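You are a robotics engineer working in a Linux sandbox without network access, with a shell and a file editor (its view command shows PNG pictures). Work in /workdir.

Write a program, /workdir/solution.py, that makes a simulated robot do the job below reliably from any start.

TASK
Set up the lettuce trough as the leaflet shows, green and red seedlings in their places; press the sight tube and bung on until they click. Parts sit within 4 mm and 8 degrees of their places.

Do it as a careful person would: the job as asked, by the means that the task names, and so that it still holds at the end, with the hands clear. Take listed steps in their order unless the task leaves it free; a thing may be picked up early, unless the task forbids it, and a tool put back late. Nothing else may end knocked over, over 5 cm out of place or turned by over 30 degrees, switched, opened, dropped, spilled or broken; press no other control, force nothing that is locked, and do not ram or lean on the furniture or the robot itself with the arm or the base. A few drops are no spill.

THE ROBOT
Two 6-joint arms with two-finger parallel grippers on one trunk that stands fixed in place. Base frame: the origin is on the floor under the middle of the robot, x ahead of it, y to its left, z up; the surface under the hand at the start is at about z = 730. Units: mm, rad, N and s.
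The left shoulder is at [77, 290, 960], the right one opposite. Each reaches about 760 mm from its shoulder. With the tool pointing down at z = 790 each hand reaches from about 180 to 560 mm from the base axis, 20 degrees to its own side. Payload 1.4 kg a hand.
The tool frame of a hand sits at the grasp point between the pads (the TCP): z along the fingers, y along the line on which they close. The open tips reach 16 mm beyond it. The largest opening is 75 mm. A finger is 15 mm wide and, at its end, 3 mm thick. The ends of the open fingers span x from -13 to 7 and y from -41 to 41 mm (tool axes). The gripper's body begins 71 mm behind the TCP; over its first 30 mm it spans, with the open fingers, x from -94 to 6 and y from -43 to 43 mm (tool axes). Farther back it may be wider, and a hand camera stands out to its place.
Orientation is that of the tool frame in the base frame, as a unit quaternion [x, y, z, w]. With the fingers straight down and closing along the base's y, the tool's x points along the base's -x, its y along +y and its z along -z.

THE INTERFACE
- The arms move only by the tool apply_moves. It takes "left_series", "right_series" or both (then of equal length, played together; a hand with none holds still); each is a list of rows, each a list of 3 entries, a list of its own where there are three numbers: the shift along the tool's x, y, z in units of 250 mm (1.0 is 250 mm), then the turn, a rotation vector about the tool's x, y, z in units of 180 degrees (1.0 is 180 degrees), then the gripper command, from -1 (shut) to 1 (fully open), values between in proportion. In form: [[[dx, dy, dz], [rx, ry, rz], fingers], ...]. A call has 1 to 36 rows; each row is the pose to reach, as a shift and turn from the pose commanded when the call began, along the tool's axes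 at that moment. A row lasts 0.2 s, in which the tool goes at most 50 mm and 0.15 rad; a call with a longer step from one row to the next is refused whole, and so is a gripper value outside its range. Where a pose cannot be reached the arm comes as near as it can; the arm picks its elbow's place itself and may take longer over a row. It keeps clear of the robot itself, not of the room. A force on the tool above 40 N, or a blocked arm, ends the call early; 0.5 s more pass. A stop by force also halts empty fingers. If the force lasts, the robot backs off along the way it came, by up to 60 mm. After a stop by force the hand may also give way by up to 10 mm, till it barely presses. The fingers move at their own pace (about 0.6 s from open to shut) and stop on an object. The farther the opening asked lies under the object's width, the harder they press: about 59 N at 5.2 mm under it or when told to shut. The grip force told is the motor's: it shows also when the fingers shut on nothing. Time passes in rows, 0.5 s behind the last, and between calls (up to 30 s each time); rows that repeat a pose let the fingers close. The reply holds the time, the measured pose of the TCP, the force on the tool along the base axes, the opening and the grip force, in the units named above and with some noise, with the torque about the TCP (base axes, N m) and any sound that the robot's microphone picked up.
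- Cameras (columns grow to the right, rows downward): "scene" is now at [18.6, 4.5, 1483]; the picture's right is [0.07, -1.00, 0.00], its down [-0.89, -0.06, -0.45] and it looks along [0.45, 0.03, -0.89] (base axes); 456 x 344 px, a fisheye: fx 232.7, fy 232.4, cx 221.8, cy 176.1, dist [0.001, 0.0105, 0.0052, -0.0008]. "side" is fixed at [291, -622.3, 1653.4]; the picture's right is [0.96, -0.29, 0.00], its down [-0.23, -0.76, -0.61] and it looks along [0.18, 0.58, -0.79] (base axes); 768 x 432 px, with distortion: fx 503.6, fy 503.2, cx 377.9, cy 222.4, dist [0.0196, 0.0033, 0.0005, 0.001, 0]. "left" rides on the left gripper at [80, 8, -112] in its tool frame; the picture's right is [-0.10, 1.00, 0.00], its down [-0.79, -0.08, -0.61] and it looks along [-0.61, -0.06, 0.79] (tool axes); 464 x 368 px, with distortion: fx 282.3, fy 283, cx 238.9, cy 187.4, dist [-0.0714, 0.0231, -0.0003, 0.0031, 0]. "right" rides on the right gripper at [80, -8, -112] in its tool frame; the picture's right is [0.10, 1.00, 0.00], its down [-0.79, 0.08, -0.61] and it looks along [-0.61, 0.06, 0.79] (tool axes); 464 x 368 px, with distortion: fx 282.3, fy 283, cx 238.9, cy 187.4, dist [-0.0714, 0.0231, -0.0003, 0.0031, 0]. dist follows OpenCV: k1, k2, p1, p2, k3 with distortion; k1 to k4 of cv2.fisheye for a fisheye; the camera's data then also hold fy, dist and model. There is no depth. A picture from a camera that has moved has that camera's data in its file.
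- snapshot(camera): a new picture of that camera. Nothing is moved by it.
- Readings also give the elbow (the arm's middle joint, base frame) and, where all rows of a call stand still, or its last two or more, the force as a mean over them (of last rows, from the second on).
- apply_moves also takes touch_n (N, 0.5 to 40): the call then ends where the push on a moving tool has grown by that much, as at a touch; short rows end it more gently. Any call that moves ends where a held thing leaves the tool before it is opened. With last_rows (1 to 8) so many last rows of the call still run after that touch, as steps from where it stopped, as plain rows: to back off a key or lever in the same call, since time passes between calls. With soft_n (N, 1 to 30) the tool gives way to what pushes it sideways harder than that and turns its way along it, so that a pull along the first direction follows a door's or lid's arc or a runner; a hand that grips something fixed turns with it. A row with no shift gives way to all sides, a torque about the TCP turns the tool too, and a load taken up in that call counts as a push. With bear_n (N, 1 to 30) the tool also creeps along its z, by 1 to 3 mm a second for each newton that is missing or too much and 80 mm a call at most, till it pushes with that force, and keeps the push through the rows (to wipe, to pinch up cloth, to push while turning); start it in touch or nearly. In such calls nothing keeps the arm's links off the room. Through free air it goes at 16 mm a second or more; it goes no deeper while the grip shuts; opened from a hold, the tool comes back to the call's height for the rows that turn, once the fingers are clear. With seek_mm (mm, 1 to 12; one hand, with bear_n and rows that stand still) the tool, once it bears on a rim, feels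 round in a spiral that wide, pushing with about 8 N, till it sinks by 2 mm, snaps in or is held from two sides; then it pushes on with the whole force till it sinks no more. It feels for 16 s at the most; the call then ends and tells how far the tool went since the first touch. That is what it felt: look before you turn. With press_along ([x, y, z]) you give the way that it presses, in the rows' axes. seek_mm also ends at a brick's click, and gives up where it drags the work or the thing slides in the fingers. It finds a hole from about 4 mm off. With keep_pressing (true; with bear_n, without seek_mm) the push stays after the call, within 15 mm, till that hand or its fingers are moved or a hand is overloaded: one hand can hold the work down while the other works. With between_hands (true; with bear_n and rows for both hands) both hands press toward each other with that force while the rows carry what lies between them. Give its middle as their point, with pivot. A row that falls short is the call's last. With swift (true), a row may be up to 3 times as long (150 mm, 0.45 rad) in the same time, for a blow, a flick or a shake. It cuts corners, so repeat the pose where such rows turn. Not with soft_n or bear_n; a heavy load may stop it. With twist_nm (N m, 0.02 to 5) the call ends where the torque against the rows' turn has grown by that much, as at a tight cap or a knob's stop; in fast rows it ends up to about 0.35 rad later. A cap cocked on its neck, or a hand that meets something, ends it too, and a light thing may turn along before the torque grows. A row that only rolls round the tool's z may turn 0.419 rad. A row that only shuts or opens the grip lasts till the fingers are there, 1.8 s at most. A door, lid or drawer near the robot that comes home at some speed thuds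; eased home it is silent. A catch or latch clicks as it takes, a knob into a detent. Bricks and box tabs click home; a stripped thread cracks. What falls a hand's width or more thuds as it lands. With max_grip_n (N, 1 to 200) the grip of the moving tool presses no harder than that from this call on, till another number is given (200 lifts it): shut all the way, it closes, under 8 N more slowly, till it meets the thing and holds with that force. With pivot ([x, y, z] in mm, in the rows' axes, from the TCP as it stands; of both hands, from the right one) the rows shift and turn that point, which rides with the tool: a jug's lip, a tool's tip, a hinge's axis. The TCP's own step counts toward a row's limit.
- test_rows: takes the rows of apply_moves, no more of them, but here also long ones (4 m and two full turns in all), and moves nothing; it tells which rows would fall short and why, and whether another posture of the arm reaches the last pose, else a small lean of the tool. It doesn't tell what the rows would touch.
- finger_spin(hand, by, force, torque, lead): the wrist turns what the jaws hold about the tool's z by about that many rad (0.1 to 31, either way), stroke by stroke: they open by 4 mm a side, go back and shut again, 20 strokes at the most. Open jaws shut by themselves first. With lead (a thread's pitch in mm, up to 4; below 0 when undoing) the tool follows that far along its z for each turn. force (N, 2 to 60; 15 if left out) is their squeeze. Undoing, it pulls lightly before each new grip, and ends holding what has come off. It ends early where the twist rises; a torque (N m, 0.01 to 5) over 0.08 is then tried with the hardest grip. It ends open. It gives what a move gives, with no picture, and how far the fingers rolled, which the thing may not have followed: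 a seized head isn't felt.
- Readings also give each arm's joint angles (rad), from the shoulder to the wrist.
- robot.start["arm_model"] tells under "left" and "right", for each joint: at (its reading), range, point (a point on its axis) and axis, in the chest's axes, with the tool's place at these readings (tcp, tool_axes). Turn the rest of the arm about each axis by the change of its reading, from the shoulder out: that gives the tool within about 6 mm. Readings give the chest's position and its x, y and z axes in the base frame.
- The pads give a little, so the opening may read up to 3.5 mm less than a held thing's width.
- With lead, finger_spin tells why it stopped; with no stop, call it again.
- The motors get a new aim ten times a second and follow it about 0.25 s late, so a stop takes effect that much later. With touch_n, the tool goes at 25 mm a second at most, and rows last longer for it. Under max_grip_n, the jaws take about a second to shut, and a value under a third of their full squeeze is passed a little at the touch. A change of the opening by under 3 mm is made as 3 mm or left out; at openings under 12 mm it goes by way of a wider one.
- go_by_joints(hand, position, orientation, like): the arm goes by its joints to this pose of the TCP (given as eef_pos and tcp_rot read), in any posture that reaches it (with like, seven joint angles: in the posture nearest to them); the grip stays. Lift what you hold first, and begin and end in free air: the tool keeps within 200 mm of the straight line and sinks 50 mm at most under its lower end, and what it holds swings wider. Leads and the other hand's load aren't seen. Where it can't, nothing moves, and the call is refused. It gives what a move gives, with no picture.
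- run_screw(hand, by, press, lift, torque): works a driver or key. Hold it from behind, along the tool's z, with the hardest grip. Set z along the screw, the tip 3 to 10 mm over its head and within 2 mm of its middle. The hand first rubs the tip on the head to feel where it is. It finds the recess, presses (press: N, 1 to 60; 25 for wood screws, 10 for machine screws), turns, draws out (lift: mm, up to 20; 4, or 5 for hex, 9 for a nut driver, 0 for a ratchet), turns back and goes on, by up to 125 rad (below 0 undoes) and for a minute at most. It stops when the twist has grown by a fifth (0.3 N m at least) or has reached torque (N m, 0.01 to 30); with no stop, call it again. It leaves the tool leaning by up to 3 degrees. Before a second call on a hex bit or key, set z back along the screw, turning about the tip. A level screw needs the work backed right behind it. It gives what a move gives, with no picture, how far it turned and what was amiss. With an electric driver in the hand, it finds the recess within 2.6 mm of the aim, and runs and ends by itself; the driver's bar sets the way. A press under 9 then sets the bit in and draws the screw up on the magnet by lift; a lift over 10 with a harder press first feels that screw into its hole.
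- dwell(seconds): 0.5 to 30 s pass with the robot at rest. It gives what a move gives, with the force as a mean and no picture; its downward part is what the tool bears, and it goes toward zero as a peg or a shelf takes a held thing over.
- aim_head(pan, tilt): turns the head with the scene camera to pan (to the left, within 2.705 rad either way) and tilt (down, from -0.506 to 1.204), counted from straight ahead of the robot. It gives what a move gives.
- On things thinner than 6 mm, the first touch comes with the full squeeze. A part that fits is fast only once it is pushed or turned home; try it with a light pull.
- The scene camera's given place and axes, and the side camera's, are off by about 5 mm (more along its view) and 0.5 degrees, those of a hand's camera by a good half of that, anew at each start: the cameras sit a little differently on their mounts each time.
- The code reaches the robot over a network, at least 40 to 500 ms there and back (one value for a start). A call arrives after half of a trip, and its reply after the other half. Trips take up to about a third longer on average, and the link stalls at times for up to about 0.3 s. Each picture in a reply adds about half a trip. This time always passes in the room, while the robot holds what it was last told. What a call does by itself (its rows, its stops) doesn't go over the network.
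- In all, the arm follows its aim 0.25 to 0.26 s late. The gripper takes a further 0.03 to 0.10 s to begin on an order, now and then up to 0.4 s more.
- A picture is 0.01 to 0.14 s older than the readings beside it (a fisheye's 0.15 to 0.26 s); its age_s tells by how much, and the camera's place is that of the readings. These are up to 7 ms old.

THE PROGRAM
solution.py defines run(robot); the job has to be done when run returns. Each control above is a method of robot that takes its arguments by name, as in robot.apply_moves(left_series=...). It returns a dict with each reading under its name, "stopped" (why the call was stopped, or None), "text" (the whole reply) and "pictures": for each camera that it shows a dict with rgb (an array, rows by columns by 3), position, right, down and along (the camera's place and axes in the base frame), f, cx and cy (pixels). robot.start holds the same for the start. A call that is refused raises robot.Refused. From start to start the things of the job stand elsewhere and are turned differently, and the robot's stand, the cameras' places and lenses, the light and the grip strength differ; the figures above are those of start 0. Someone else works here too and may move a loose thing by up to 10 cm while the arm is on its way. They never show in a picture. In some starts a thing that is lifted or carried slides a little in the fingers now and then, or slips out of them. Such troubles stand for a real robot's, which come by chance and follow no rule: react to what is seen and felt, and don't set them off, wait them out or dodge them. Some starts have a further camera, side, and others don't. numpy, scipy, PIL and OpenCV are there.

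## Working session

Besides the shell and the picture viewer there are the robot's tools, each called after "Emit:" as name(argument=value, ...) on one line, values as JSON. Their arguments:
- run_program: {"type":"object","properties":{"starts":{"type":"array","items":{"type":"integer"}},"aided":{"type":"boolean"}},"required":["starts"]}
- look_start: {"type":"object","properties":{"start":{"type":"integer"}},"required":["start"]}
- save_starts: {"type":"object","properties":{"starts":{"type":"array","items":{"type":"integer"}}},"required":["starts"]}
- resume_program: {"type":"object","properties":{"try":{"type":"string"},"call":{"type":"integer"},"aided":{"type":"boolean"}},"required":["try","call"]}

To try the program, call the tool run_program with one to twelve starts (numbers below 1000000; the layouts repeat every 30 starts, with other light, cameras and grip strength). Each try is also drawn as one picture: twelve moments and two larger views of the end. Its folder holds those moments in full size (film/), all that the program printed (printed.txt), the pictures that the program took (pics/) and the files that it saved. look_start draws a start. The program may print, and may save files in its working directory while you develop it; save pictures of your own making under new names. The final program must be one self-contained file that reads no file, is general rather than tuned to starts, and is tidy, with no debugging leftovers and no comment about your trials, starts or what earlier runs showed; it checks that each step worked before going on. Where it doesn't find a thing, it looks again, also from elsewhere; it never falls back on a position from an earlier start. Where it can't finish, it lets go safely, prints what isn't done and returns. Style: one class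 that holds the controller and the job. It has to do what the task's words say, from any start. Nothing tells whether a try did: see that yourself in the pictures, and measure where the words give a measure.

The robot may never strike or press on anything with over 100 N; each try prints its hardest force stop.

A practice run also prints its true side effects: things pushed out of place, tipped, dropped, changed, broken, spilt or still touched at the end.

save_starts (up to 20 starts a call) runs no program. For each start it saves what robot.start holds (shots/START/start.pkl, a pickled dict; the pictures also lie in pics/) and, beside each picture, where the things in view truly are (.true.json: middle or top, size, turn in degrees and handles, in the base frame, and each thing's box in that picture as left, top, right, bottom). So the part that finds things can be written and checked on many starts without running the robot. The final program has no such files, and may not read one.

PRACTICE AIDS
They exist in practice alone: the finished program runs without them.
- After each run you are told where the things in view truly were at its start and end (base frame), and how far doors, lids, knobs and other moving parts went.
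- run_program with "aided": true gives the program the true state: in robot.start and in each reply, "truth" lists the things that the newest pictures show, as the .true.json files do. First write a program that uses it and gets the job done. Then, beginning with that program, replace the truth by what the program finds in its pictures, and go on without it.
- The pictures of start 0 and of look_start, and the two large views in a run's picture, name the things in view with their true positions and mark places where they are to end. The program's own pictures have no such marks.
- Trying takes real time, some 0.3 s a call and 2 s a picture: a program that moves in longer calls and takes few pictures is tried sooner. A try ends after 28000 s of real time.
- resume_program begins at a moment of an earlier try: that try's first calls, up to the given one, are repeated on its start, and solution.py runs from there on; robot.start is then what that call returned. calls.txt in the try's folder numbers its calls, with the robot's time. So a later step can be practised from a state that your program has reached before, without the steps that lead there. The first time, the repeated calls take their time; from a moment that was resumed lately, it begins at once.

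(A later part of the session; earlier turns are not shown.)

```bash
cd /workdir; ls; ls dev dev/src; wc -l dev/src/*.py; cat dev/ed.py dev/wrap.py dev/stub.py dev/pl.sh
```

```text
dev
pics
runs
shots
solution.py
start0
dev:
__pycache__
armfit.py
ba.py
ba1.pkl
build.py
cam.py
col.py
ed.py
fing.py
fing2.py
kin.py
mont.py
ov.py
pl.sh
plot.py
replay.py
rig.py
sol.py
src
stiff.py
stub.py
t_hand.py
t_head.py
t_lag.py
t_lag2.py
t_lag3.py
t_lag4.py
t_lag5.py
t_lag6.py
t_lag7.py
t_lid.py
t_plan.py
t_res.py
t_survey.py
t_tub.py
t_x.py
vis0.py
wrap.py
x_grip.py

dev/src:
00_head.py
10_geom.py
20_filter.py
30_vision.py
35_look.py
40_move.py
50_job.py
   64 dev/src/00_head.py
  302 dev/src/10_geom.py
  127 dev/src/20_filter.py
  225 dev/src/30_vision.py
  124 dev/src/35_look.py
  168 dev/src/40_move.py
  281 dev/src/50_job.py
 1291 total
import glob
def sub(a,b,count=1):
    fs=[f for f in glob.glob('/workdir/dev/src/*.py') if a in open(f).read()]
    assert len(fs)==1,(len(fs),a[:80])
    s=open(fs[0]).read();assert count is None or s.count(a)==count,(s.count(a),a[:80])
    open(fs[0],'w').write(s.replace(a,b))
def method(name,text):
    """replace a whole method (or add after the marker)"""
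    import re
    for f in glob.glob('/workdir/dev/src/*.py'):
        s=open(f).read();m=re.search(r'^    def %s\(.*?(?=^    def |^    # ----|^def |\Z)'%name,s,re.S|re.M)
        if m: open(f,'w').write(s[:m.start()]+(text.strip('\n')+'\n\n' if text else '')+s[m.end():]);return
    raise KeyError(name)
def build():
    src=''.join(open(f).read() for f in sorted(glob.glob('/workdir/dev/src/*.py')))
    open('/workdir/dev/sol.py','w').write(src);compile(src,'sol','exec')
"""development wrapper: logging, overlays, truth comparison"""
import sys,time,pickle,os,traceback
import sol
from sol import *
from PIL import Image
np.set_printoptions(precision=1,suppress=True,linewidth=200)
NAMES={'lettuce trough':'trough','level float':'float','trough lid':'lid','net cup':'cup','sight tube':'tube','filler bung':'bung'}
class Spy:
    def __init__(s,robot,log): s._r=robot;s._log=log;s.start=robot.start;s.Refused=robot.Refused;s.n=0;s.truth=None
    def __getattr__(s,name):
        f=getattr(s._r,name)
        def g(**kw):
            r=f(**kw);s.n+=1;s._log.append((name,kw,r))
            if 'truth' in r: s.truth=r['truth']
            if name!='snapshot':
                t=[l for l in r['text'].split('\n') if not l.startswith(('left','right','chest','head','time','stops so','truth'))]
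                if t: print('   #',s.n,'TEXT',t)
            return r
        return g
def overlay(j,v,sc=1.5):
    im=cv2.resize(v.picture['rgb'],None,fx=sc,fy=sc,interpolation=cv2.INTER_CUBIC)
    for p in getattr(v,'parts',[]):
        px,n=j.draw(v,j.place(p.body),p.edges)
        for u,m in zip(px,p.matched):
            if np.abs(u).max()<2000: cv2.circle(im,tuple((((u+.5)*sc-.5)*16).astype(int)),13,(255,255,0) if m else (255,0,255),-1,cv2.LINE_AA,4)
    return im if v.camera.name=='scene' else im[::-1,::-1]
class Mixin:
    quiet=False
    def setup(s):
        os.makedirs('ov',exist_ok=True);s.t0=time.time()
    def say(s,*a): print('#%d t%.0f'%(s.robot.n,s.reading['time']),*a)
    def look(s,camera):
        b0=s.place(camera);before=[t for t in s.things if t.lost]
        v=super().look(camera);b1=s.place(camera)
        Image.fromarray(overlay(s,v)).save('ov/%03d.jpg'%s.robot.n,quality=88)
        s.say('look',camera.name,'jump',(b1-b0)[:3,3],'%.1f'%np.degrees(apart(b0,b1)[1]),' '.join(f'{p.body.kind[:4]}{len(p.matched)}:{p.match:.2f}' for p in v.parts if p.match<.8 or p.body.parent.side),*['LOST '+t.kind for t in s.things if t.lost and all(t is not b for b in before)],s.compare(v))
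        return v
    def compare(s,v):
        T=s.robot.truth
        if not T: return ''
        T=T['things'] if isinstance(T,dict) else T
        tr=[t for t in T if t['name']=='lettuce trough']
        if tr: s.ref=pose(np.array(tr[0]['centre'])-[0,0,34],rot([0,0,np.radians(tr[0]['yaw']+90)]))
        if not hasattr(s,'ref') or s.trough.lost: return ''
        out=''
        for th in s.things:
            if th.parent is s.table and th is not getattr(s,'focus',None) or th.lost or th.parent is not s.table and not th.parent.side and th is not getattr(s,'focus',None): continue
            c=carry(inverse(s.place(s.trough))@s.place(th),[0,0,{'cup':22.5}.get(th.kind,PARTS[th.kind].height/2)])
            m=[(carry(inverse(s.ref),t['centre']),t) for t in T if NAMES.get(t['name'],'seedling' if 'seedling' in t['name'] else '')==th.kind]
            if m:
                b,t=min(m,key=lambda a:np.linalg.norm(a[0]-c));out+=f' | {th.kind} true {b} tilt {t["tilt"]} err {c-b} lean {np.degrees(lean(s.place(th))):.1f}'
        return out
    def adopt(s,view,thing,place):
        r=super().adopt(view,thing,place);s.say('adopt',thing.kind,place[:3,3],r);return r
    def settle(s,arm,goal,*a,**k):
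        r=super().settle(arm,goal,*a,**k);s.say('settle',arm.side,'off',s.offset(arm,goal),'ang %.1f'%np.degrees(apart(s.place(arm),goal)[1]),'lag',(arm.lag*1000).round().astype(int).tolist());return r
    def slide(s,arm,goal,*a,**k):
        r=super().slide(arm,goal,*a,**k);s.say('slide',arm.side,'off',s.offset(arm,goal),'F',s.reading[arm.side+'_wrist_force'],'w',arm.width);return r
    def travel(s,arm,goal,*a,**k):
        r=super().travel(arm,goal,*a,**k);s.say('travel',arm.side,goal[:3,3],'off',s.offset(arm,goal),'w',arm.width);return r
    def set_fingers(s,arm,*a,**k):
        r=super().set_fingers(arm,*a,**k);s.say('fingers',a,'w',arm.width,'f',s.reading[arm.side+'_grasp_force']);return r
    def plan_hold(s,arm,thing,*a,**k):
        s.focus=thing;h=super().plan_hold(arm,thing,*a,**k)
        if h is None: s.say('PLAN',thing.kind,None)
        else: M=s.place(thing)@h;s.say('PLAN',thing.kind,s.place(thing)[:3,3],'yaw %.0f tilt %.0f room %.0f'%(np.degrees(heading(M)),180-np.degrees(lean(M)),s.clearance(s.obstacles(arm,thing),hand_cloud(min(75,PARTS[thing.kind].width+24)),M)),'real %.0f'%(time.time()-s.t0))
        return h
    def misfit(s,thing,seat):
        r=super().misfit(thing,seat)
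        if getattr(s,'mute',0): return r
        there=inverse(s.seat_place(seat))@s.place(thing);s.say('misfit',thing.kind,there[:3,3],'lean %.1f'%np.degrees(r[2]),'yaw %.1f'%np.degrees(heading(there)) if thing.kind=='lid' else '');return r
    def leaf_colours(s,view,t):
        r=super().leaf_colours(view,t)
        if t.form is s.shapes['planted']: s.say('leaves',{k:round(float(v),2) for k,v in r.items()})
        return r
    def choose_part(s,seat):
        s.mute=True;r=super().choose_part(seat);s.mute=False;return r
    def rub_in(s,*a):
        s.mute=True;super().rub_in(*a);s.mute=False;s.say('rubbed')
    def install(s,seat):
        k=[i for i,x in enumerate(s.seats) if x is seat][0];s.say('==== STEP',k,seat.kind,seat.colour,seat.spot);mark(s,'s%02d_%03d'%(k,s.robot.n))
        super().install(seat);s.say('==== END',k,'OK' if seat.thing else 'FAILED')
    def store(s,name='state.pkl'):
        d={k:v for k,v in vars(s).items() if k!='robot'};pickle.dump(d,open(name,'wb'))
class Job(Mixin,TroughJob): pass
def launch(robot,script,state=None):
    log=[];spy=Spy(robot,log);real=sys.stdout;sys.stdout=open('trace.txt','w',buffering=1)
    if state:
        j=Job.__new__(Job);vars(j).update(pickle.load(open(state,'rb')));j.robot=spy;spy.n=j.calls
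    else: j=Job(spy)
    j.setup()
    try: script(j)
    except Exception: traceback.print_exc(file=sys.stdout)
    pickle.dump(dict(start=dict(robot.start),log=log),open('log.pkl','wb'))
    sys.stdout=real
    print(*[l[:150] for l in open('trace.txt') if 'not done' in l or 'Error' in l or 'SUM' in l][-8:],'real %.0f sim %.0f calls %d'%(time.time()-j.t0,j.reading['time'],spy.n))
def mark(j,name):
    j.calls=j.robot.n;j.store(name+'.pkl');print('MARK',name,'call',j.calls)
import sys
sys.path.insert(0,'/workdir/dev')
from wrap import *
def run(robot): launch(robot,lambda j:j.run())
#!/bin/bash
# pl.sh RUNDIRPREFIX from to
f=$(ls /workdir/runs/$1*/trace.txt)
awk -v a=$2 -v b=$3 '{if (match($0,/# ?[0-9]+/)) {n=substr($0,RSTART+1,RLENGTH-1)+0}; if (n>=a && n<=b && $1!="MARK") print}' $f | sed -e 's/ lag \[\[.*//' -e 's/ t[0-9]* / /' -e 's/  */ /g' | cut -c1-${4:-210}
```

```bash
cd /workdir/dev; cat src/00_head.py src/10_geom.py src/20_filter.py
```

```text
"""Sets up the lettuce trough: float, lid, net cups, seedlings, bung and sight tube.

One Kalman filter holds the places of all things together with the errors of both arms and of the
cameras. Every picture corrects it by matching the outlines of the parts. Units: mm, rad, N.
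"""
from types import SimpleNamespace as Record

import cv2
import numpy as np
from scipy.spatial import ConvexHull
from scipy.spatial.transform import Rotation

# The robot. Lists run over the six joints that turn, from the shoulder to the wrist.
TABLE_HEIGHT = 730.0
JOINTS = [0, 1, 3, 4, 5, 6]
STIFFNESS = np.array([80.0, 80.0, 80.0, 10.0, 10.0, 10.0]) * 1000   # N mm per rad
FRICTION = np.array([7.5, 24.0, 15.0, 15.0, 12.0, 11.0]) / 1000     # first guess of a moving joint's lag
RUN_UP = np.array([8.0, 16.0, 14.0, 16.0, 12.0, 12.0]) / 1000       # shortest stroke that ends cleanly
MID_POSTURE = np.array([0.0, 0.8, 1.3, 0.5, 1.57, 0.0])
STRAIGHTEST_ELBOW, EASY_ELBOW = 0.55, 1.1
TURNS = np.radians([0, 12, -12, 24, -24, 36, -36, 50, -50])   # of a hand, away from its arm's line
WIDEST = 75.0
FINGERTIP = np.array([6.0, 0.0, 15.0])
# Cuts through a finger: z, x of its far edge and its thickness. Its near edge is at x = 7.
FINGER = np.array([[15, -3.5, 2.8], [5, -13, 4.5], [-13, -25, 7.3], [-38, -42, 18], [-54, -44, 25], [-64, -44, 25]])
# The fingers' outlines as the right hand's camera sees them, y counted from the pad.
FINGER_OUTLINES = {
    1: [[7.4, 24.3, -63.5], [6.2, 25.5, -54.6], [6.8, 7.4, -12.9], [6.6, 2.8, 14.1], [6.2, 0.2, 14.5],
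        [-3.4, 0, 14], [-12.9, 0, 5], [-28.2, 0, -17.1], [-42.3, 0, -38.5]],
    -1: [[-38.1, 0, -36], [-27.7, 0, -17.4], [-13.9, 0, 5.2], [-3.5, 0, 14.8], [6.4, 0, 14.4],
         [6.4, -2.6, 14.2], [7.1, -7.1, -13.5], [7, -22.2, -49.6], [7, -22.9, -54.4], [5.9, -23.7, -71]]}

# The kit. The frame of a part lies in the middle of its foot; trough and lid have the fittings at -y.
RIM_HEIGHT, LID_SEAT, FLOOR_HEIGHT, RING_HEIGHT = 66.5, 61.5, 4.0, 14.5
PLATE_BOTTOM, PLATE_TOP, SPIGOT_TOP = 6.0, 10.0, 17.0
CUP_SHOULDER, CUP_FLOOR, CUP_TOP = 33.0, 2.0, 44.0
BUNG_SHOULDER, TUBE_SEAT = 7.5, 11.0
CUP_HOLES = [(x, y) for x in (44.0, -44.0) for y in (108.0, 30.0, -48.0)]
FILL_HOLE, SPIGOT = (-30.0, -118.0), (30.0, -118.0)
PLANTING = ["red", "green", "red", "green", "red", "green"]   # the leaflet's view from above, as CUP_HOLES
# Taking: the fingertips hover, then go to the height bite, give or take play; there the part has that width.
# Placing: with its foot at entry above the seat, and within tolerance of its axis, a part meets its opening.
# It is let go at release above the seat, or at most drop higher.
FIELDS = "count height radius weight hover bite play width grip entry tolerance release drop".split()
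PARTS = {kind: Record(**dict(zip(FIELDS, values))) for kind, values in {
    "float": (1, 88, 13, 0.1, 45, 62, 7, 6, 40, 10.5, 2.0, 0, 6),
    "lid": (1, 33, 82, 2.6, 62, 15, 6, 70, 200, 27, 2.0, 0, 2),
    "cup": (6, 44, 25, 0.1, 35, 29, 4.5, 50, 10, 33, 3.5, 7, 7),
    "seedling": (6, 77, 16, 0.1, 58, 34, 4, 32, None, 42, 3.5, 15, 6),
    "bung": (1, 20, 18, 0.1, 35, 11, 2, 36, 200, 7.5, 1.8, 0, 4.5),
    "tube": (1, 45, 13, 0.1, 40, 22, 6, 25, 45, 7, 1.8, 0, 4.5)}.items()}
PRESSES = [(6, 12), (17,), (21,), (25, 29, 33, 33)]   # N, row by row; each group is followed by listening

# Colours as (brightness, red - green, blue - green) of log values, relative to the mat.
WHITE, BLACK, SOIL = (0.35, 0.16, -0.05), (-1.2, 0.09, 0.02), (-1.15, 0.38, -0.31)
ORANGE, BLUE, SCARLET = (-0.15, 0.58, -0.9), (-0.18, -0.28, 0.5), (-0.64, 1.0, -0.08)
SLATE = (-0.55, 0.02, 0.12)
LEAVES = {"red": (-1.2, 0.7, -0.08), "green": (-0.9, -0.22, -0.8)}
# Mixes of red, green and blue in which a part stands out from what lies behind it.
LIGHTER, DARKER = (0.34, 0.33, 0.33), (-0.34, -0.33, -0.33)
REDDER, BLUER, YELLOWER = (1.0, -0.5, -0.5), (-0.7, -0.3, 1.0), (0.7, 0.0, -0.7)
BROWNER, GREYER, COOLER = (0.2, -0.5, -0.7), (-0.5, -0.7, 0.2), (-1.5, 0.6, 0.9)


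def rot(vector):
    return cv2.Rodrigues(np.asarray(vector, float))[0]


def rotvec(matrix):
    return Rotation.from_matrix(matrix).as_rotvec()


def pose(position=(0, 0, 0), axes=np.eye(3)):
    place = np.eye(4)
    place[:3, :3], place[:3, 3] = axes, position
    return place


def nudge(step):
    return pose(step[:3], rot(step[3:]))


def inverse(place):
    return pose(-place[:3, :3].T @ place[:3, 3], place[:3, :3].T)


def carry(place, points):
    return np.asarray(points) @ place[:3, :3].T + place[:3, 3]


def raised(place, height):
    return pose([0, 0, height]) @ place


def between(start, end, share):
    turn = rotvec(start[:3, :3].T @ end[:3, :3])
    return pose(start[:3, 3] + share * (end[:3, 3] - start[:3, 3]), start[:3, :3] @ rot(share * turn))


def apart(start, end):
    """Distance and angle between two poses."""
    return np.linalg.norm(end[:3, 3] - start[:3, 3]), np.linalg.norm(rotvec(start[:3, :3].T @ end[:3, :3]))


def lean(place):
    return np.arccos(np.clip(place[2, 2], -1, 1))


def heading(place):
    return np.arctan2(-place[0, 1], place[1, 1])


def hand_axes(yaw, tilt):
    """Tool axes with a level closing line and the fingers leaning ahead by tilt."""
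    return rot([0, 0, yaw]) @ rot([0, -tilt, 0]) @ np.diag([-1.0, 1.0, -1.0])


def twists(place):
    """Turns a small step in a frame's own axes into a motion (v, w) that moves a point X by v + w x X."""
    axes = place[:3, :3]
    return np.block([[axes, np.cross(place[:3, 3], axes.T).T], [np.zeros((3, 3)), axes]])


def unit(vectors):
    return vectors / (np.linalg.norm(vectors, axis=-1, keepdims=True) + 1e-12)


def forward(arm, joints):
    """The tool's pose at these joint angles, with a point on each joint's axis and that axis."""
    link, points, axes = np.eye(4), [], []
    for point, axis, angle in zip(arm.points, arm.axes, joints - arm.at):
        points.append(carry(link, point))
        axes.append(link[:3, :3] @ axis)
        turn = rot(axis * angle)
        link = link @ pose(point - turn @ point, turn)
    return link @ arm.home, np.array(points), np.array(axes)


def backward(arm, goal, joints):
    """Joint angles near the given ones that put the tool at goal, and by how far they miss it."""
    for _ in range(30):
        tool, points, axes = forward(arm, joints)
        error = np.r_[goal[:3, 3] - tool[:3, 3], 200 * rotvec(goal[:3, :3] @ tool[:3, :3].T)]
        if np.abs(error).max() < 0.02:
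            break
        slope = np.c_[np.cross(axes, tool[:3, 3] - points), 200 * axes].T
        step = np.linalg.solve(slope.T @ slope + 20 * np.eye(6), slope.T @ error)
        joints = np.clip(joints + step * min(1, 0.3 / np.abs(step).max()), arm.lowest, arm.highest)
    return joints, np.linalg.norm(error)


def weight_torques(arm, joints):
    """Rough torque of the arm's own weight on each joint, in N m."""
    tool, points, axes = forward(arm, joints)
    middles = np.vstack([points[0], (points[1:4] + points[2:5]) / 2, points[5], points[5] + 50 * tool[:3, 2]])
    weights = np.outer([0, 1.5, 1.0, 0.45, 0.4, 0.6], [0, 0, -9.81e-3])
    return np.array([axes[j] @ np.cross(middles[j:] - points[j], weights[j:]).sum(0) for j in range(6)])


def circle(radius, z, centre=(0, 0), corners=24):
    angles = np.arange(corners) * 2 * np.pi / corners
    radius *= 1 + (np.pi / corners) ** 2 / 3
    return np.c_[centre[0] + radius * np.cos(angles), centre[1] + radius * np.sin(angles), np.full(corners, z)]


def lathe(*profile, centre=(0, 0), corners=24):
    return np.vstack([circle(radius, z, centre, corners) for radius, z in profile])


def lattice(xs, ys, zs):
    return np.array([[x, y, z] for x in xs for y in ys for z in zs], float)


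def rectangle(x, y, z):
    return np.array([[x, y, z], [x, -y, z], [-x, -y, z], [-x, y, z]], float)


def solid(points, cue=None, colour=None, hollow=False):
    """A convex piece. With a cue its outline is looked for; a hollow one neither hides nor blocks."""
    hull = ConvexHull(points)
    faces, corner = np.nonzero(hull.neighbors > np.arange(len(hull.simplices))[:, None])
    centre = points.mean(0)
    return Record(points=points, cue=cue, colour=colour, hollow=hollow, centre=centre, faces=hull.equations,
                  radius=np.linalg.norm(points - centre, axis=1).max(),
                  planes=np.unique(hull.equations.round(3), axis=0),
                  sides=np.c_[faces, hull.neighbors[faces, corner]],
                  starts=points[hull.simplices[faces, (corner + 1) % 3]],
                  ends=points[hull.simplices[faces, (corner + 2) % 3]])


def rim(points, cue, wall=0.0, wall_weight=0.3):
    """A level edge that runs with the material on its right, above a wall of that height."""
    return Record(starts=points, ends=np.roll(points, -1, 0), cue=cue, wall=wall, wall_weight=wall_weight)


def shape(solids=(), rims=(), lines=(), slack=0.25, dark=False):
    """Slack is how far the real outline may lie from this one. Dark shapes show no edge against each other."""
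    return Record(solids=solids, rims=rims, lines=lines, slack=slack, dark=dark)


def kit_shapes():
    plate = PLATE_TOP - PLATE_BOTTOM
    holes = [circle(22.3, PLATE_TOP, hole) for hole in CUP_HOLES] + [circle(14, PLATE_TOP, FILL_HOLE)]
    tub = np.vstack([rectangle(x - inset, y - inset, z) for x, y in ((79.5, 144.5), (74.5, 149.5))
                     for inset, z in ((2.5, 0), (0, 2.5), (0, RIM_HEIGHT))])
    walls = [lattice((k * 77, k * 80), (-146, 146), (0, RIM_HEIGHT)) for k in (-1, 1)]
    walls += [lattice((-76, 76), (k * 147, k * 150), (0, RIM_HEIGHT)) for k in (-1, 1)]
    return {
        "mat": shape(rims=[rim(rectangle(169.5, 429, 0), COOLER, 2, 0.3)], slack=1.0),
        "trough": shape([solid(tub, GREYER, SLATE, hollow=True), *map(solid, walls),
                         solid(lathe((18, FLOOR_HEIGHT), (18, RING_HEIGHT), centre=SPIGOT), LIGHTER, hollow=True)],
                        [rim(circle(14, RING_HEIGHT, SPIGOT), LIGHTER, 0, 0)], slack=0.35),
        "lid": shape([solid(lattice((-82, 82), (-152, 152), (PLATE_BOTTOM, PLATE_TOP))),
                      solid(lattice((-5, 5), (-35, 35), (PLATE_TOP, 33))),
                      solid(lathe((9, PLATE_TOP), (9, SPIGOT_TOP), centre=SPIGOT, corners=12))],
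                     [rim(edge, LIGHTER, plate) for edge in holes + [rectangle(82, 152, PLATE_TOP)]]
                     + [rim(circle(5.6, SPIGOT_TOP, SPIGOT), LIGHTER, 0, 0.5)]),
        "float": shape([solid(lathe((11.9, 0), (12.9, 1), (12.9, 29), (10.9, 31)), LIGHTER, WHITE),
                        solid(lathe((2.9, 31), (2.9, 83.5), (0.8, 87.5), corners=12), REDDER, SCARLET)]),
        "cup": shape([solid(lathe((25.1, CUP_SHOULDER), (25.1, CUP_TOP - 1), (24.1, CUP_TOP)), DARKER, BLACK),
                      solid(lathe((16.8, 0), (21, CUP_SHOULDER)), DARKER, BLACK)], dark=True),
        "seedling": shape([solid(lathe((13.3, 0), (16, 40), (15.7, 47.5)), BROWNER, SOIL),
                           solid(lathe((5, 49), (15, 58), (15, 68), (5, 77), corners=8))], slack=0.4, dark=True),
        "planted": shape([solid(lathe((13.3, 0), (16, 47.5))),
                          solid(lathe((5, 49), (17, 58), (17, 70), (5, 79), corners=8))], dark=True),
        "bung": shape([solid(lathe((18.1, BUNG_SHOULDER), (18.1, 18), (16.1, 20)), YELLOWER, ORANGE),
                       solid(lathe((13, 0), (13, BUNG_SHOULDER)))]),
        "tube": shape([solid(lathe((12, 40), (12, 43), (10.2, 45)), BLUER, BLUE),
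                       solid(lathe((12.2, 0), (12.2, 5)), BLUER), solid(lathe((11.4, 5), (11.4, 40)))]),
    }


def finger_points(sign):
    return np.array([[x, sign * y, z] for z, far, thick in FINGER for x in (7, far) for y in (0, thick)])


def hand_cloud(opening):
    """Balls (x, y, z, radius) over a hand's surface; the fingertips, which work close to things, count less."""
    balls = []
    for z in (15, 5, -5, -15, -27, -40, -54):
        far, thick = (np.interp(-z, -FINGER[:, 0], FINGER[:, k]) for k in (1, 2))
        sides = [sign * (opening / 2 + y) for sign in (1, -1) for y in (0, thick)]
        balls += [[*point, -6 if z > 0 else 0] for point in lattice(np.linspace(7, far, 3), sides, [z])]
    balls += [[*point, 0] for point in lattice((7, -25, -60, -94), np.linspace(-62, 62, 9), (-64, -82, -100))]
    balls += [[-44, 0, z, 40] for z in (-120, -160, -200)] + [[x, 0, -119, 9] for x in range(0, 80, 12)]
    return np.array(balls + [[86, y, -120, 17] for y in (-7, 7)], float)


def outline(form, eye, gap):
    """Points on a shape's outline as seen from eye, about gap (rad) apart, or None if it shows none."""
    pieces = [(line[:-1], line[1:], DARKER, 1.0, -1) for line in form.lines]
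    for index, piece in enumerate(form.solids):
        if piece.cue is not None:
            front = piece.faces @ np.r_[eye, 1] > 0
            border = front[piece.sides[:, 0]] != front[piece.sides[:, 1]]
            starts, ends = piece.starts[border], piece.ends[border]
            flip = (np.cross(starts - eye, ends - eye) @ (piece.centre - eye) < 0)[:, None]
            pieces.append((np.where(flip, ends, starts), np.where(flip, starts, ends), piece.cue, 1.0, index))
    for edge in form.rims:
        if eye[2] > edge.starts[0, 2] + 5:
            outward = unit(np.cross([0, 0, 1], edge.ends - edge.starts))
            walled = (outward * unit(eye - edge.starts)).sum(1) > 0.1
            # Close by, the foot of the wall shows as an edge of its own; from afar it blurs with the top.
            close = edge.wall > 0.8 * gap * np.linalg.norm(eye - edge.starts, axis=1).min()
            drop = [0, 0, edge.wall if close else edge.wall / 2]
            pieces.append((edge.starts[~walled], edge.ends[~walled], edge.cue, 1.0, -1))
            pieces.append((edge.starts[walled] - drop, edge.ends[walled] - drop, edge.cue, edge.wall_weight, -1))
    columns = []
    for starts, ends, cue, weight, index in pieces:
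        if len(starts) and weight:
            lengths = np.linalg.norm(unit(starts - eye) - unit(ends - eye), axis=1) + 1e-9
            count = max(4, int(lengths.sum() / gap))
            along = np.interp((np.arange(count) + 0.5) / count * lengths.sum(), np.r_[0, lengths.cumsum()],
                              np.arange(len(lengths) + 1))
            k = along.astype(int)
            columns.append((starts[k] + (along - k)[:, None] * (ends - starts)[k], unit(ends - starts)[k],
                            np.tile(cue, (count, 1)), np.full(count, weight), np.full(count, index)))
    if not columns:
        return None
    return Record(**dict(zip(("points", "tangents", "cues", "weights", "pieces"), map(np.concatenate, zip(*columns)))))


def subset(edges, keep):
    return Record(**{name: column[keep] for name, column in vars(edges).items()})


def crossed(piece, eye, points, grow, beyond):
    """Which rays from the eye enter a solid, grown by a margin, before they are that far beyond their point."""
    lengths = np.linalg.norm(points - eye, axis=1)
    rays = (points - eye) / lengths[:, None]
    offset = piece.centre - eye
    hit = offset @ offset - (rays @ offset) ** 2 < (piece.radius + grow) ** 2
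    if hit.any():
        slopes = rays[hit] @ piece.planes[:, :3].T
        steps = (grow - piece.planes @ np.r_[eye, 1]) / np.where(slopes == 0, 1e-12, slopes)
        enter, leave = np.where(slopes < 0, steps, 0).max(1), np.where(slopes >= 0, steps, 1e9).min(1)
        hit[hit] = (enter < leave) & (enter < lengths[hit] + beyond)
    return hit


def project(picture, points):
    """Pixels of points given in the camera's axes."""
    depth = np.maximum(points[..., 2], 1.0)
    x, y, d = points[..., 0] / depth, points[..., 1] / depth, picture["dist"]
    r2 = x * x + y * y
    if picture["model"] == "fisheye":
        radius = np.sqrt(r2) + 1e-12
        angle = np.arctan(radius)
        scale = angle * np.polyval([*d[::-1], 1], angle ** 2) / radius
        u, v = x * scale, y * scale
    else:
        scale = 1 + r2 * (d[0] + r2 * (d[1] + r2 * d[4]))
        u = x * scale + 2 * d[2] * x * y + d[3] * (r2 + 2 * x * x)
        v = y * scale + d[2] * (r2 + 2 * y * y) + 2 * d[3] * x * y
    return np.stack([picture["f"] * u + picture["cx"], picture["fy"] * v + picture["cy"]], -1)


def framed(picture, points, border=4):
    pixels = project(picture, points)
    size = np.array(picture["rgb"].shape[1::-1])
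    inside = ((pixels > border) & (pixels < size - 1 - border)).all(-1)
    return inside & (points[..., 2] > 25) & (np.hypot(points[..., 0], points[..., 1]) < 1.5 * points[..., 2])


def given_pose(picture):
    axes = np.array([picture["right"], picture["down"], picture["along"]]).T
    return pose(picture["position"], Rotation.from_matrix(axes).as_matrix())


def sample(image, pixels):
    grid = np.atleast_2d(pixels[..., 0]).astype(np.float32), np.atleast_2d(pixels[..., 1]).astype(np.float32)
    return cv2.remap(image, *grid, cv2.INTER_LINEAR, borderMode=cv2.BORDER_REPLICATE).reshape(*pixels.shape[:-1], -1)


def tone(logs):
    return np.stack([logs.mean(-1), logs[..., 0] - logs[..., 1], logs[..., 2] - logs[..., 1]], -1)


def likeness(tones, colour):
    spread = np.array([0.3, 0.12, 0.15]) + 0.3 * np.abs(colour)
    return np.exp(-0.5 * (((tones - colour) / spread) ** 2).sum(-1))


def contrast(view, pixels, normals, cues, half=1.5):
    """How well the picture shows an edge at these pixels, from -0.3 to 1."""
    step = sample(view.logs, pixels - half * normals) - sample(view.logs, pixels + half * normals)
    return np.clip((step * cues).sum(-1) / 0.25, -0.3, 1)


def find_edges(view, pixels, normals, cues, reach):
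    """The offset of the best edge along each normal, within its reach, and that edge's strength."""
    steps = np.arange(-reach.max() - 1.5, reach.max() + 1.6, 0.5)
    line = pixels[:, None] + steps[:, None] * normals[:, None]
    across = (normals[:, ::-1] * [-1, 1])[:, None]
    profile = sum(sample(view.image, line + k * across) for k in (-1, 0, 1)) / 3
    value = (profile * cues[:, None]).sum(2)
    slope = (value[:, :-4] - value[:, 4:] + value[:, 1:-3] - value[:, 3:-1]) / 2
    strength, steps = slope / (profile.mean(2)[:, 2:-2] + 20), steps[2:-2]
    score = (np.minimum(strength, 0.25) + 0.3 * strength) * np.exp(-0.5 * (steps / reach[:, None]) ** 2)
    peak = (slope[:, 1:-1] >= slope[:, :-2]) & (slope[:, 1:-1] > slope[:, 2:]) & (abs(steps[1:-1]) <= reach[:, None])
    best, rows = np.where(peak, score[:, 1:-1], -1).argmax(1) + 1, np.arange(len(pixels))
    before, top, after = (slope[rows, best + k] for k in (-1, 0, 1))
    offset = steps[best] + 0.5 * np.clip(0.5 * (before - after) / np.minimum(before - 2 * top + after, -1e-6), -1, 1)
    return offset, np.where(peak[rows, best - 1], strength[rows, best], 0)


class TroughJob:
    """Estimates where everything is, moves the arms and does the job."""

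    def __init__(self, robot):
        self.robot = robot
        self.reading = robot.start
        self.state, self.spread = np.zeros(0), np.zeros((0, 0))
        self.shapes = kit_shapes()
        self.table = self.new_body(None, pose([0, 0, TABLE_HEIGHT]), [0, 0, 12, 0, 0, 0])
        self.head = self.new_body(None, np.eye(4), [6, 6, 8, 0.016, 0.012, 0.012], name="scene", mat_tone=None)
        self.left, self.right = self.new_arm("left", 1), self.new_arm("right", -1)
        self.things = [self.new_thing(kind) for kind in ("trough", "mat")]
        self.things += [self.new_thing(kind) for kind, part in PARTS.items() for _ in range(part.count)]
        self.trough, self.mat, self.lid = (self.all_of(kind)[0] for kind in ("trough", "mat", "lid"))
        self.seats = self.leaflet_steps()
        self.snapped = False

    def leaflet_steps(self):
        def seat(kind, parent, spot, colour=None):
            return Record(kind=kind, parent=parent, spot=np.array(spot), colour=colour, thing=None)
        cup_foot = PLATE_TOP - CUP_SHOULDER
        planting = sorted(zip(CUP_HOLES, PLANTING), key=lambda pair: -pair[0][0] - pair[0][1])
        return [seat("float", self.trough, (*SPIGOT, FLOOR_HEIGHT)), seat("lid", self.trough, (0, 0, LID_SEAT)),
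                *[seat("cup", self.lid, (*hole, cup_foot)) for hole in CUP_HOLES[2::-1] + CUP_HOLES[:2:-1]],
                *[seat("seedling", self.lid, (*hole, cup_foot + CUP_FLOOR), colour) for hole, colour in planting],
                seat("bung", self.lid, (*FILL_HOLE, PLATE_TOP - BUNG_SHOULDER)),
                seat("tube", self.lid, (*SPIGOT, TUBE_SEAT))]

    # ---- The filter: unknowns, and the frames that depend on them

    def allot(self, sigmas):
        slots = np.arange(len(sigmas)) + len(self.state)
        self.state = np.r_[self.state, np.zeros(len(sigmas))]
        self.spread = np.pad(self.spread, (0, len(sigmas)))
        self.spread[slots, slots] = np.square(sigmas)
        return slots

    def new_body(self, parent, base, sigmas, **more):
        """A frame that lies near base in its parent's frame."""
        return Record(key=object(), parent=parent, base=base, slots=self.allot(sigmas), side=None, **more)

    def new_thing(self, kind):
        return self.new_body(self.table, np.eye(4), [0] * 6, kind=kind, form=self.shapes[kind], lost=True,
                             sought=False, seated=False, votes=dict.fromkeys(LEAVES, 0.0))

    def known(self):
        """The things that aren't lost and don't ride on a lost trough."""
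        return [thing for thing in self.things if not thing.lost and not (thing.seated and self.trough.lost)]

    def all_of(self, kind):
        return [thing for thing in self.things if thing.kind == kind]

    def new_arm(self, side, sign):
        start, model = self.robot.start, self.robot.start["arm_model"][side]
        chest = pose(start["chest position"], Rotation.from_matrix(np.transpose(start["chest axes"])).as_matrix())
        limits, at = np.array(model["range"])[JOINTS], np.array(model["at"])[JOINTS]
        home = chest @ pose(model["tcp"], Rotation.from_matrix(np.transpose(model["tool_axes"])).as_matrix())
        arm = Record(
            side=side, sign=sign, at=at, lowest=limits[:, 0], highest=limits[:, 1], home=home,
            points=carry(chest, np.array(model["point"])[JOINTS]),
            axes=unit(np.array(model["axis"])[JOINTS] @ chest[:3, :3].T),
            joints=at, joints_seen=at, way=np.zeros(6), command=home, opening=WIDEST, held=None, hold=None,
            width=WIDEST, squeeze=0.0, lag=np.array([-FRICTION, FRICTION]), strokes=np.zeros((2, 6)),
            # Per joint: zero, scale, give under weight, backlash, and what changes with every move.
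            joint_errors=np.array([self.allot(np.broadcast_to(sigmas, 6)) for sigmas in (
                0.035, 0.015, [0.003, 0.003, 0.005, 0.01, 0.01, 0.01], 0.003, 0.002)]),
            foot_errors=self.allot([6, 6, 6, 0.01, 0.01, 0.01]), tool_errors=self.allot([2, 2, 2, 0.01, 0.01, 0.01]))
        arm.camera = self.new_body(arm, inverse(home) @ given_pose(start["pictures"][side]),
                                   [2.5, 2.5, 3.5, 0.004, 0.004, 0.004], name=side, mat_tone=None)
        arm.fingers = [self.new_body(arm, np.eye(4), [0] * 6, kind="finger", sign=k, form=shape(
            [solid(finger_points(k))], lines=[(np.array(FINGER_OUTLINES[-k * sign]) * [1, -sign, 1])[::sign]],
            dark=True))
            for k in (1, -1)]
        arm.palm = self.new_body(arm, np.eye(4), [0] * 6, kind="palm",
                                 form=shape([solid(lattice((-94, 7), (-62, 62), (-130, -63)))]))
        return arm

    def joint_terms(self, arm, joints, way):
        """What each joint error is multiplied by."""
        return np.array([np.ones(6), joints - MID_POSTURE, weight_torques(arm, joints), way, np.ones(6)])

    def foot(self, arm):
        return pose(arm.points[0]) @ nudge(self.state[arm.foot_errors]) @ pose(-arm.points[0])

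    def frame(self, body):
        """The true pose of a body or a hand, and the motion that each unknown gives it."""
        motions = np.zeros((6, len(self.state)))
        if body is None:
            return np.eye(4), motions
        if body.side:
            terms = self.joint_terms(body, body.joints, body.way)
            tool, points, axes = forward(body, body.joints + (terms * self.state[body.joint_errors]).sum(0))
            place = self.foot(body) @ tool @ nudge(self.state[body.tool_errors])
            motions[:, body.joint_errors] = np.c_[np.cross(points, axes), axes].T[:, None] * terms
            motions[:, body.foot_errors] = twists(pose(body.points[0]))
            motions[:, body.tool_errors] = twists(place)
            return place, motions
        place, motions = self.frame(body.parent)
        place = place @ body.base @ nudge(self.state[body.slots])
        motions[:, body.slots] = twists(place)
        return place, motions

    def place(self, body):
        return self.frame(body)[0]

    def loosen(self, body, sigmas, pivot=np.eye(4)):
        """Adds doubt about a body's place, along and about the axes of a pivot given in its own frame."""
        modes = twists(pivot) * sigmas
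        self.spread[np.ix_(body.slots, body.slots)] += modes @ modes.T

    def assume(self, body, parent, place, sigmas, pivot=np.eye(4)):
        """Forgets where a body was and takes it to be near this place, riding on parent."""
        body.parent, body.base = parent, inverse(self.place(parent)) @ place
        self.state[body.slots] = 0
        self.spread[body.slots] = self.spread[:, body.slots] = 0
        self.loosen(body, sigmas, pivot)

    def let_drift(self, arm):
        """The part of an arm's error that no term explains changes as the arm moves."""
        kept = np.exp(-np.linalg.norm(arm.joints - arm.joints_seen) / 0.3)
        slots, arm.joints_seen = arm.joint_errors[-1], arm.joints
        self.state[slots] *= kept
        self.spread[slots] *= kept
        self.spread[:, slots] *= kept
        self.spread[slots, slots] += (1 - kept ** 2) * np.square([0.002, 0.003, 0.003, 0.004, 0.004, 0.004]) + 0.0007 ** 2
        self.spread[arm.tool_errors, arm.tool_errors] += np.square([0.2, 0.2, 0.2, 0.0003, 0.0003, 0.0003])
```

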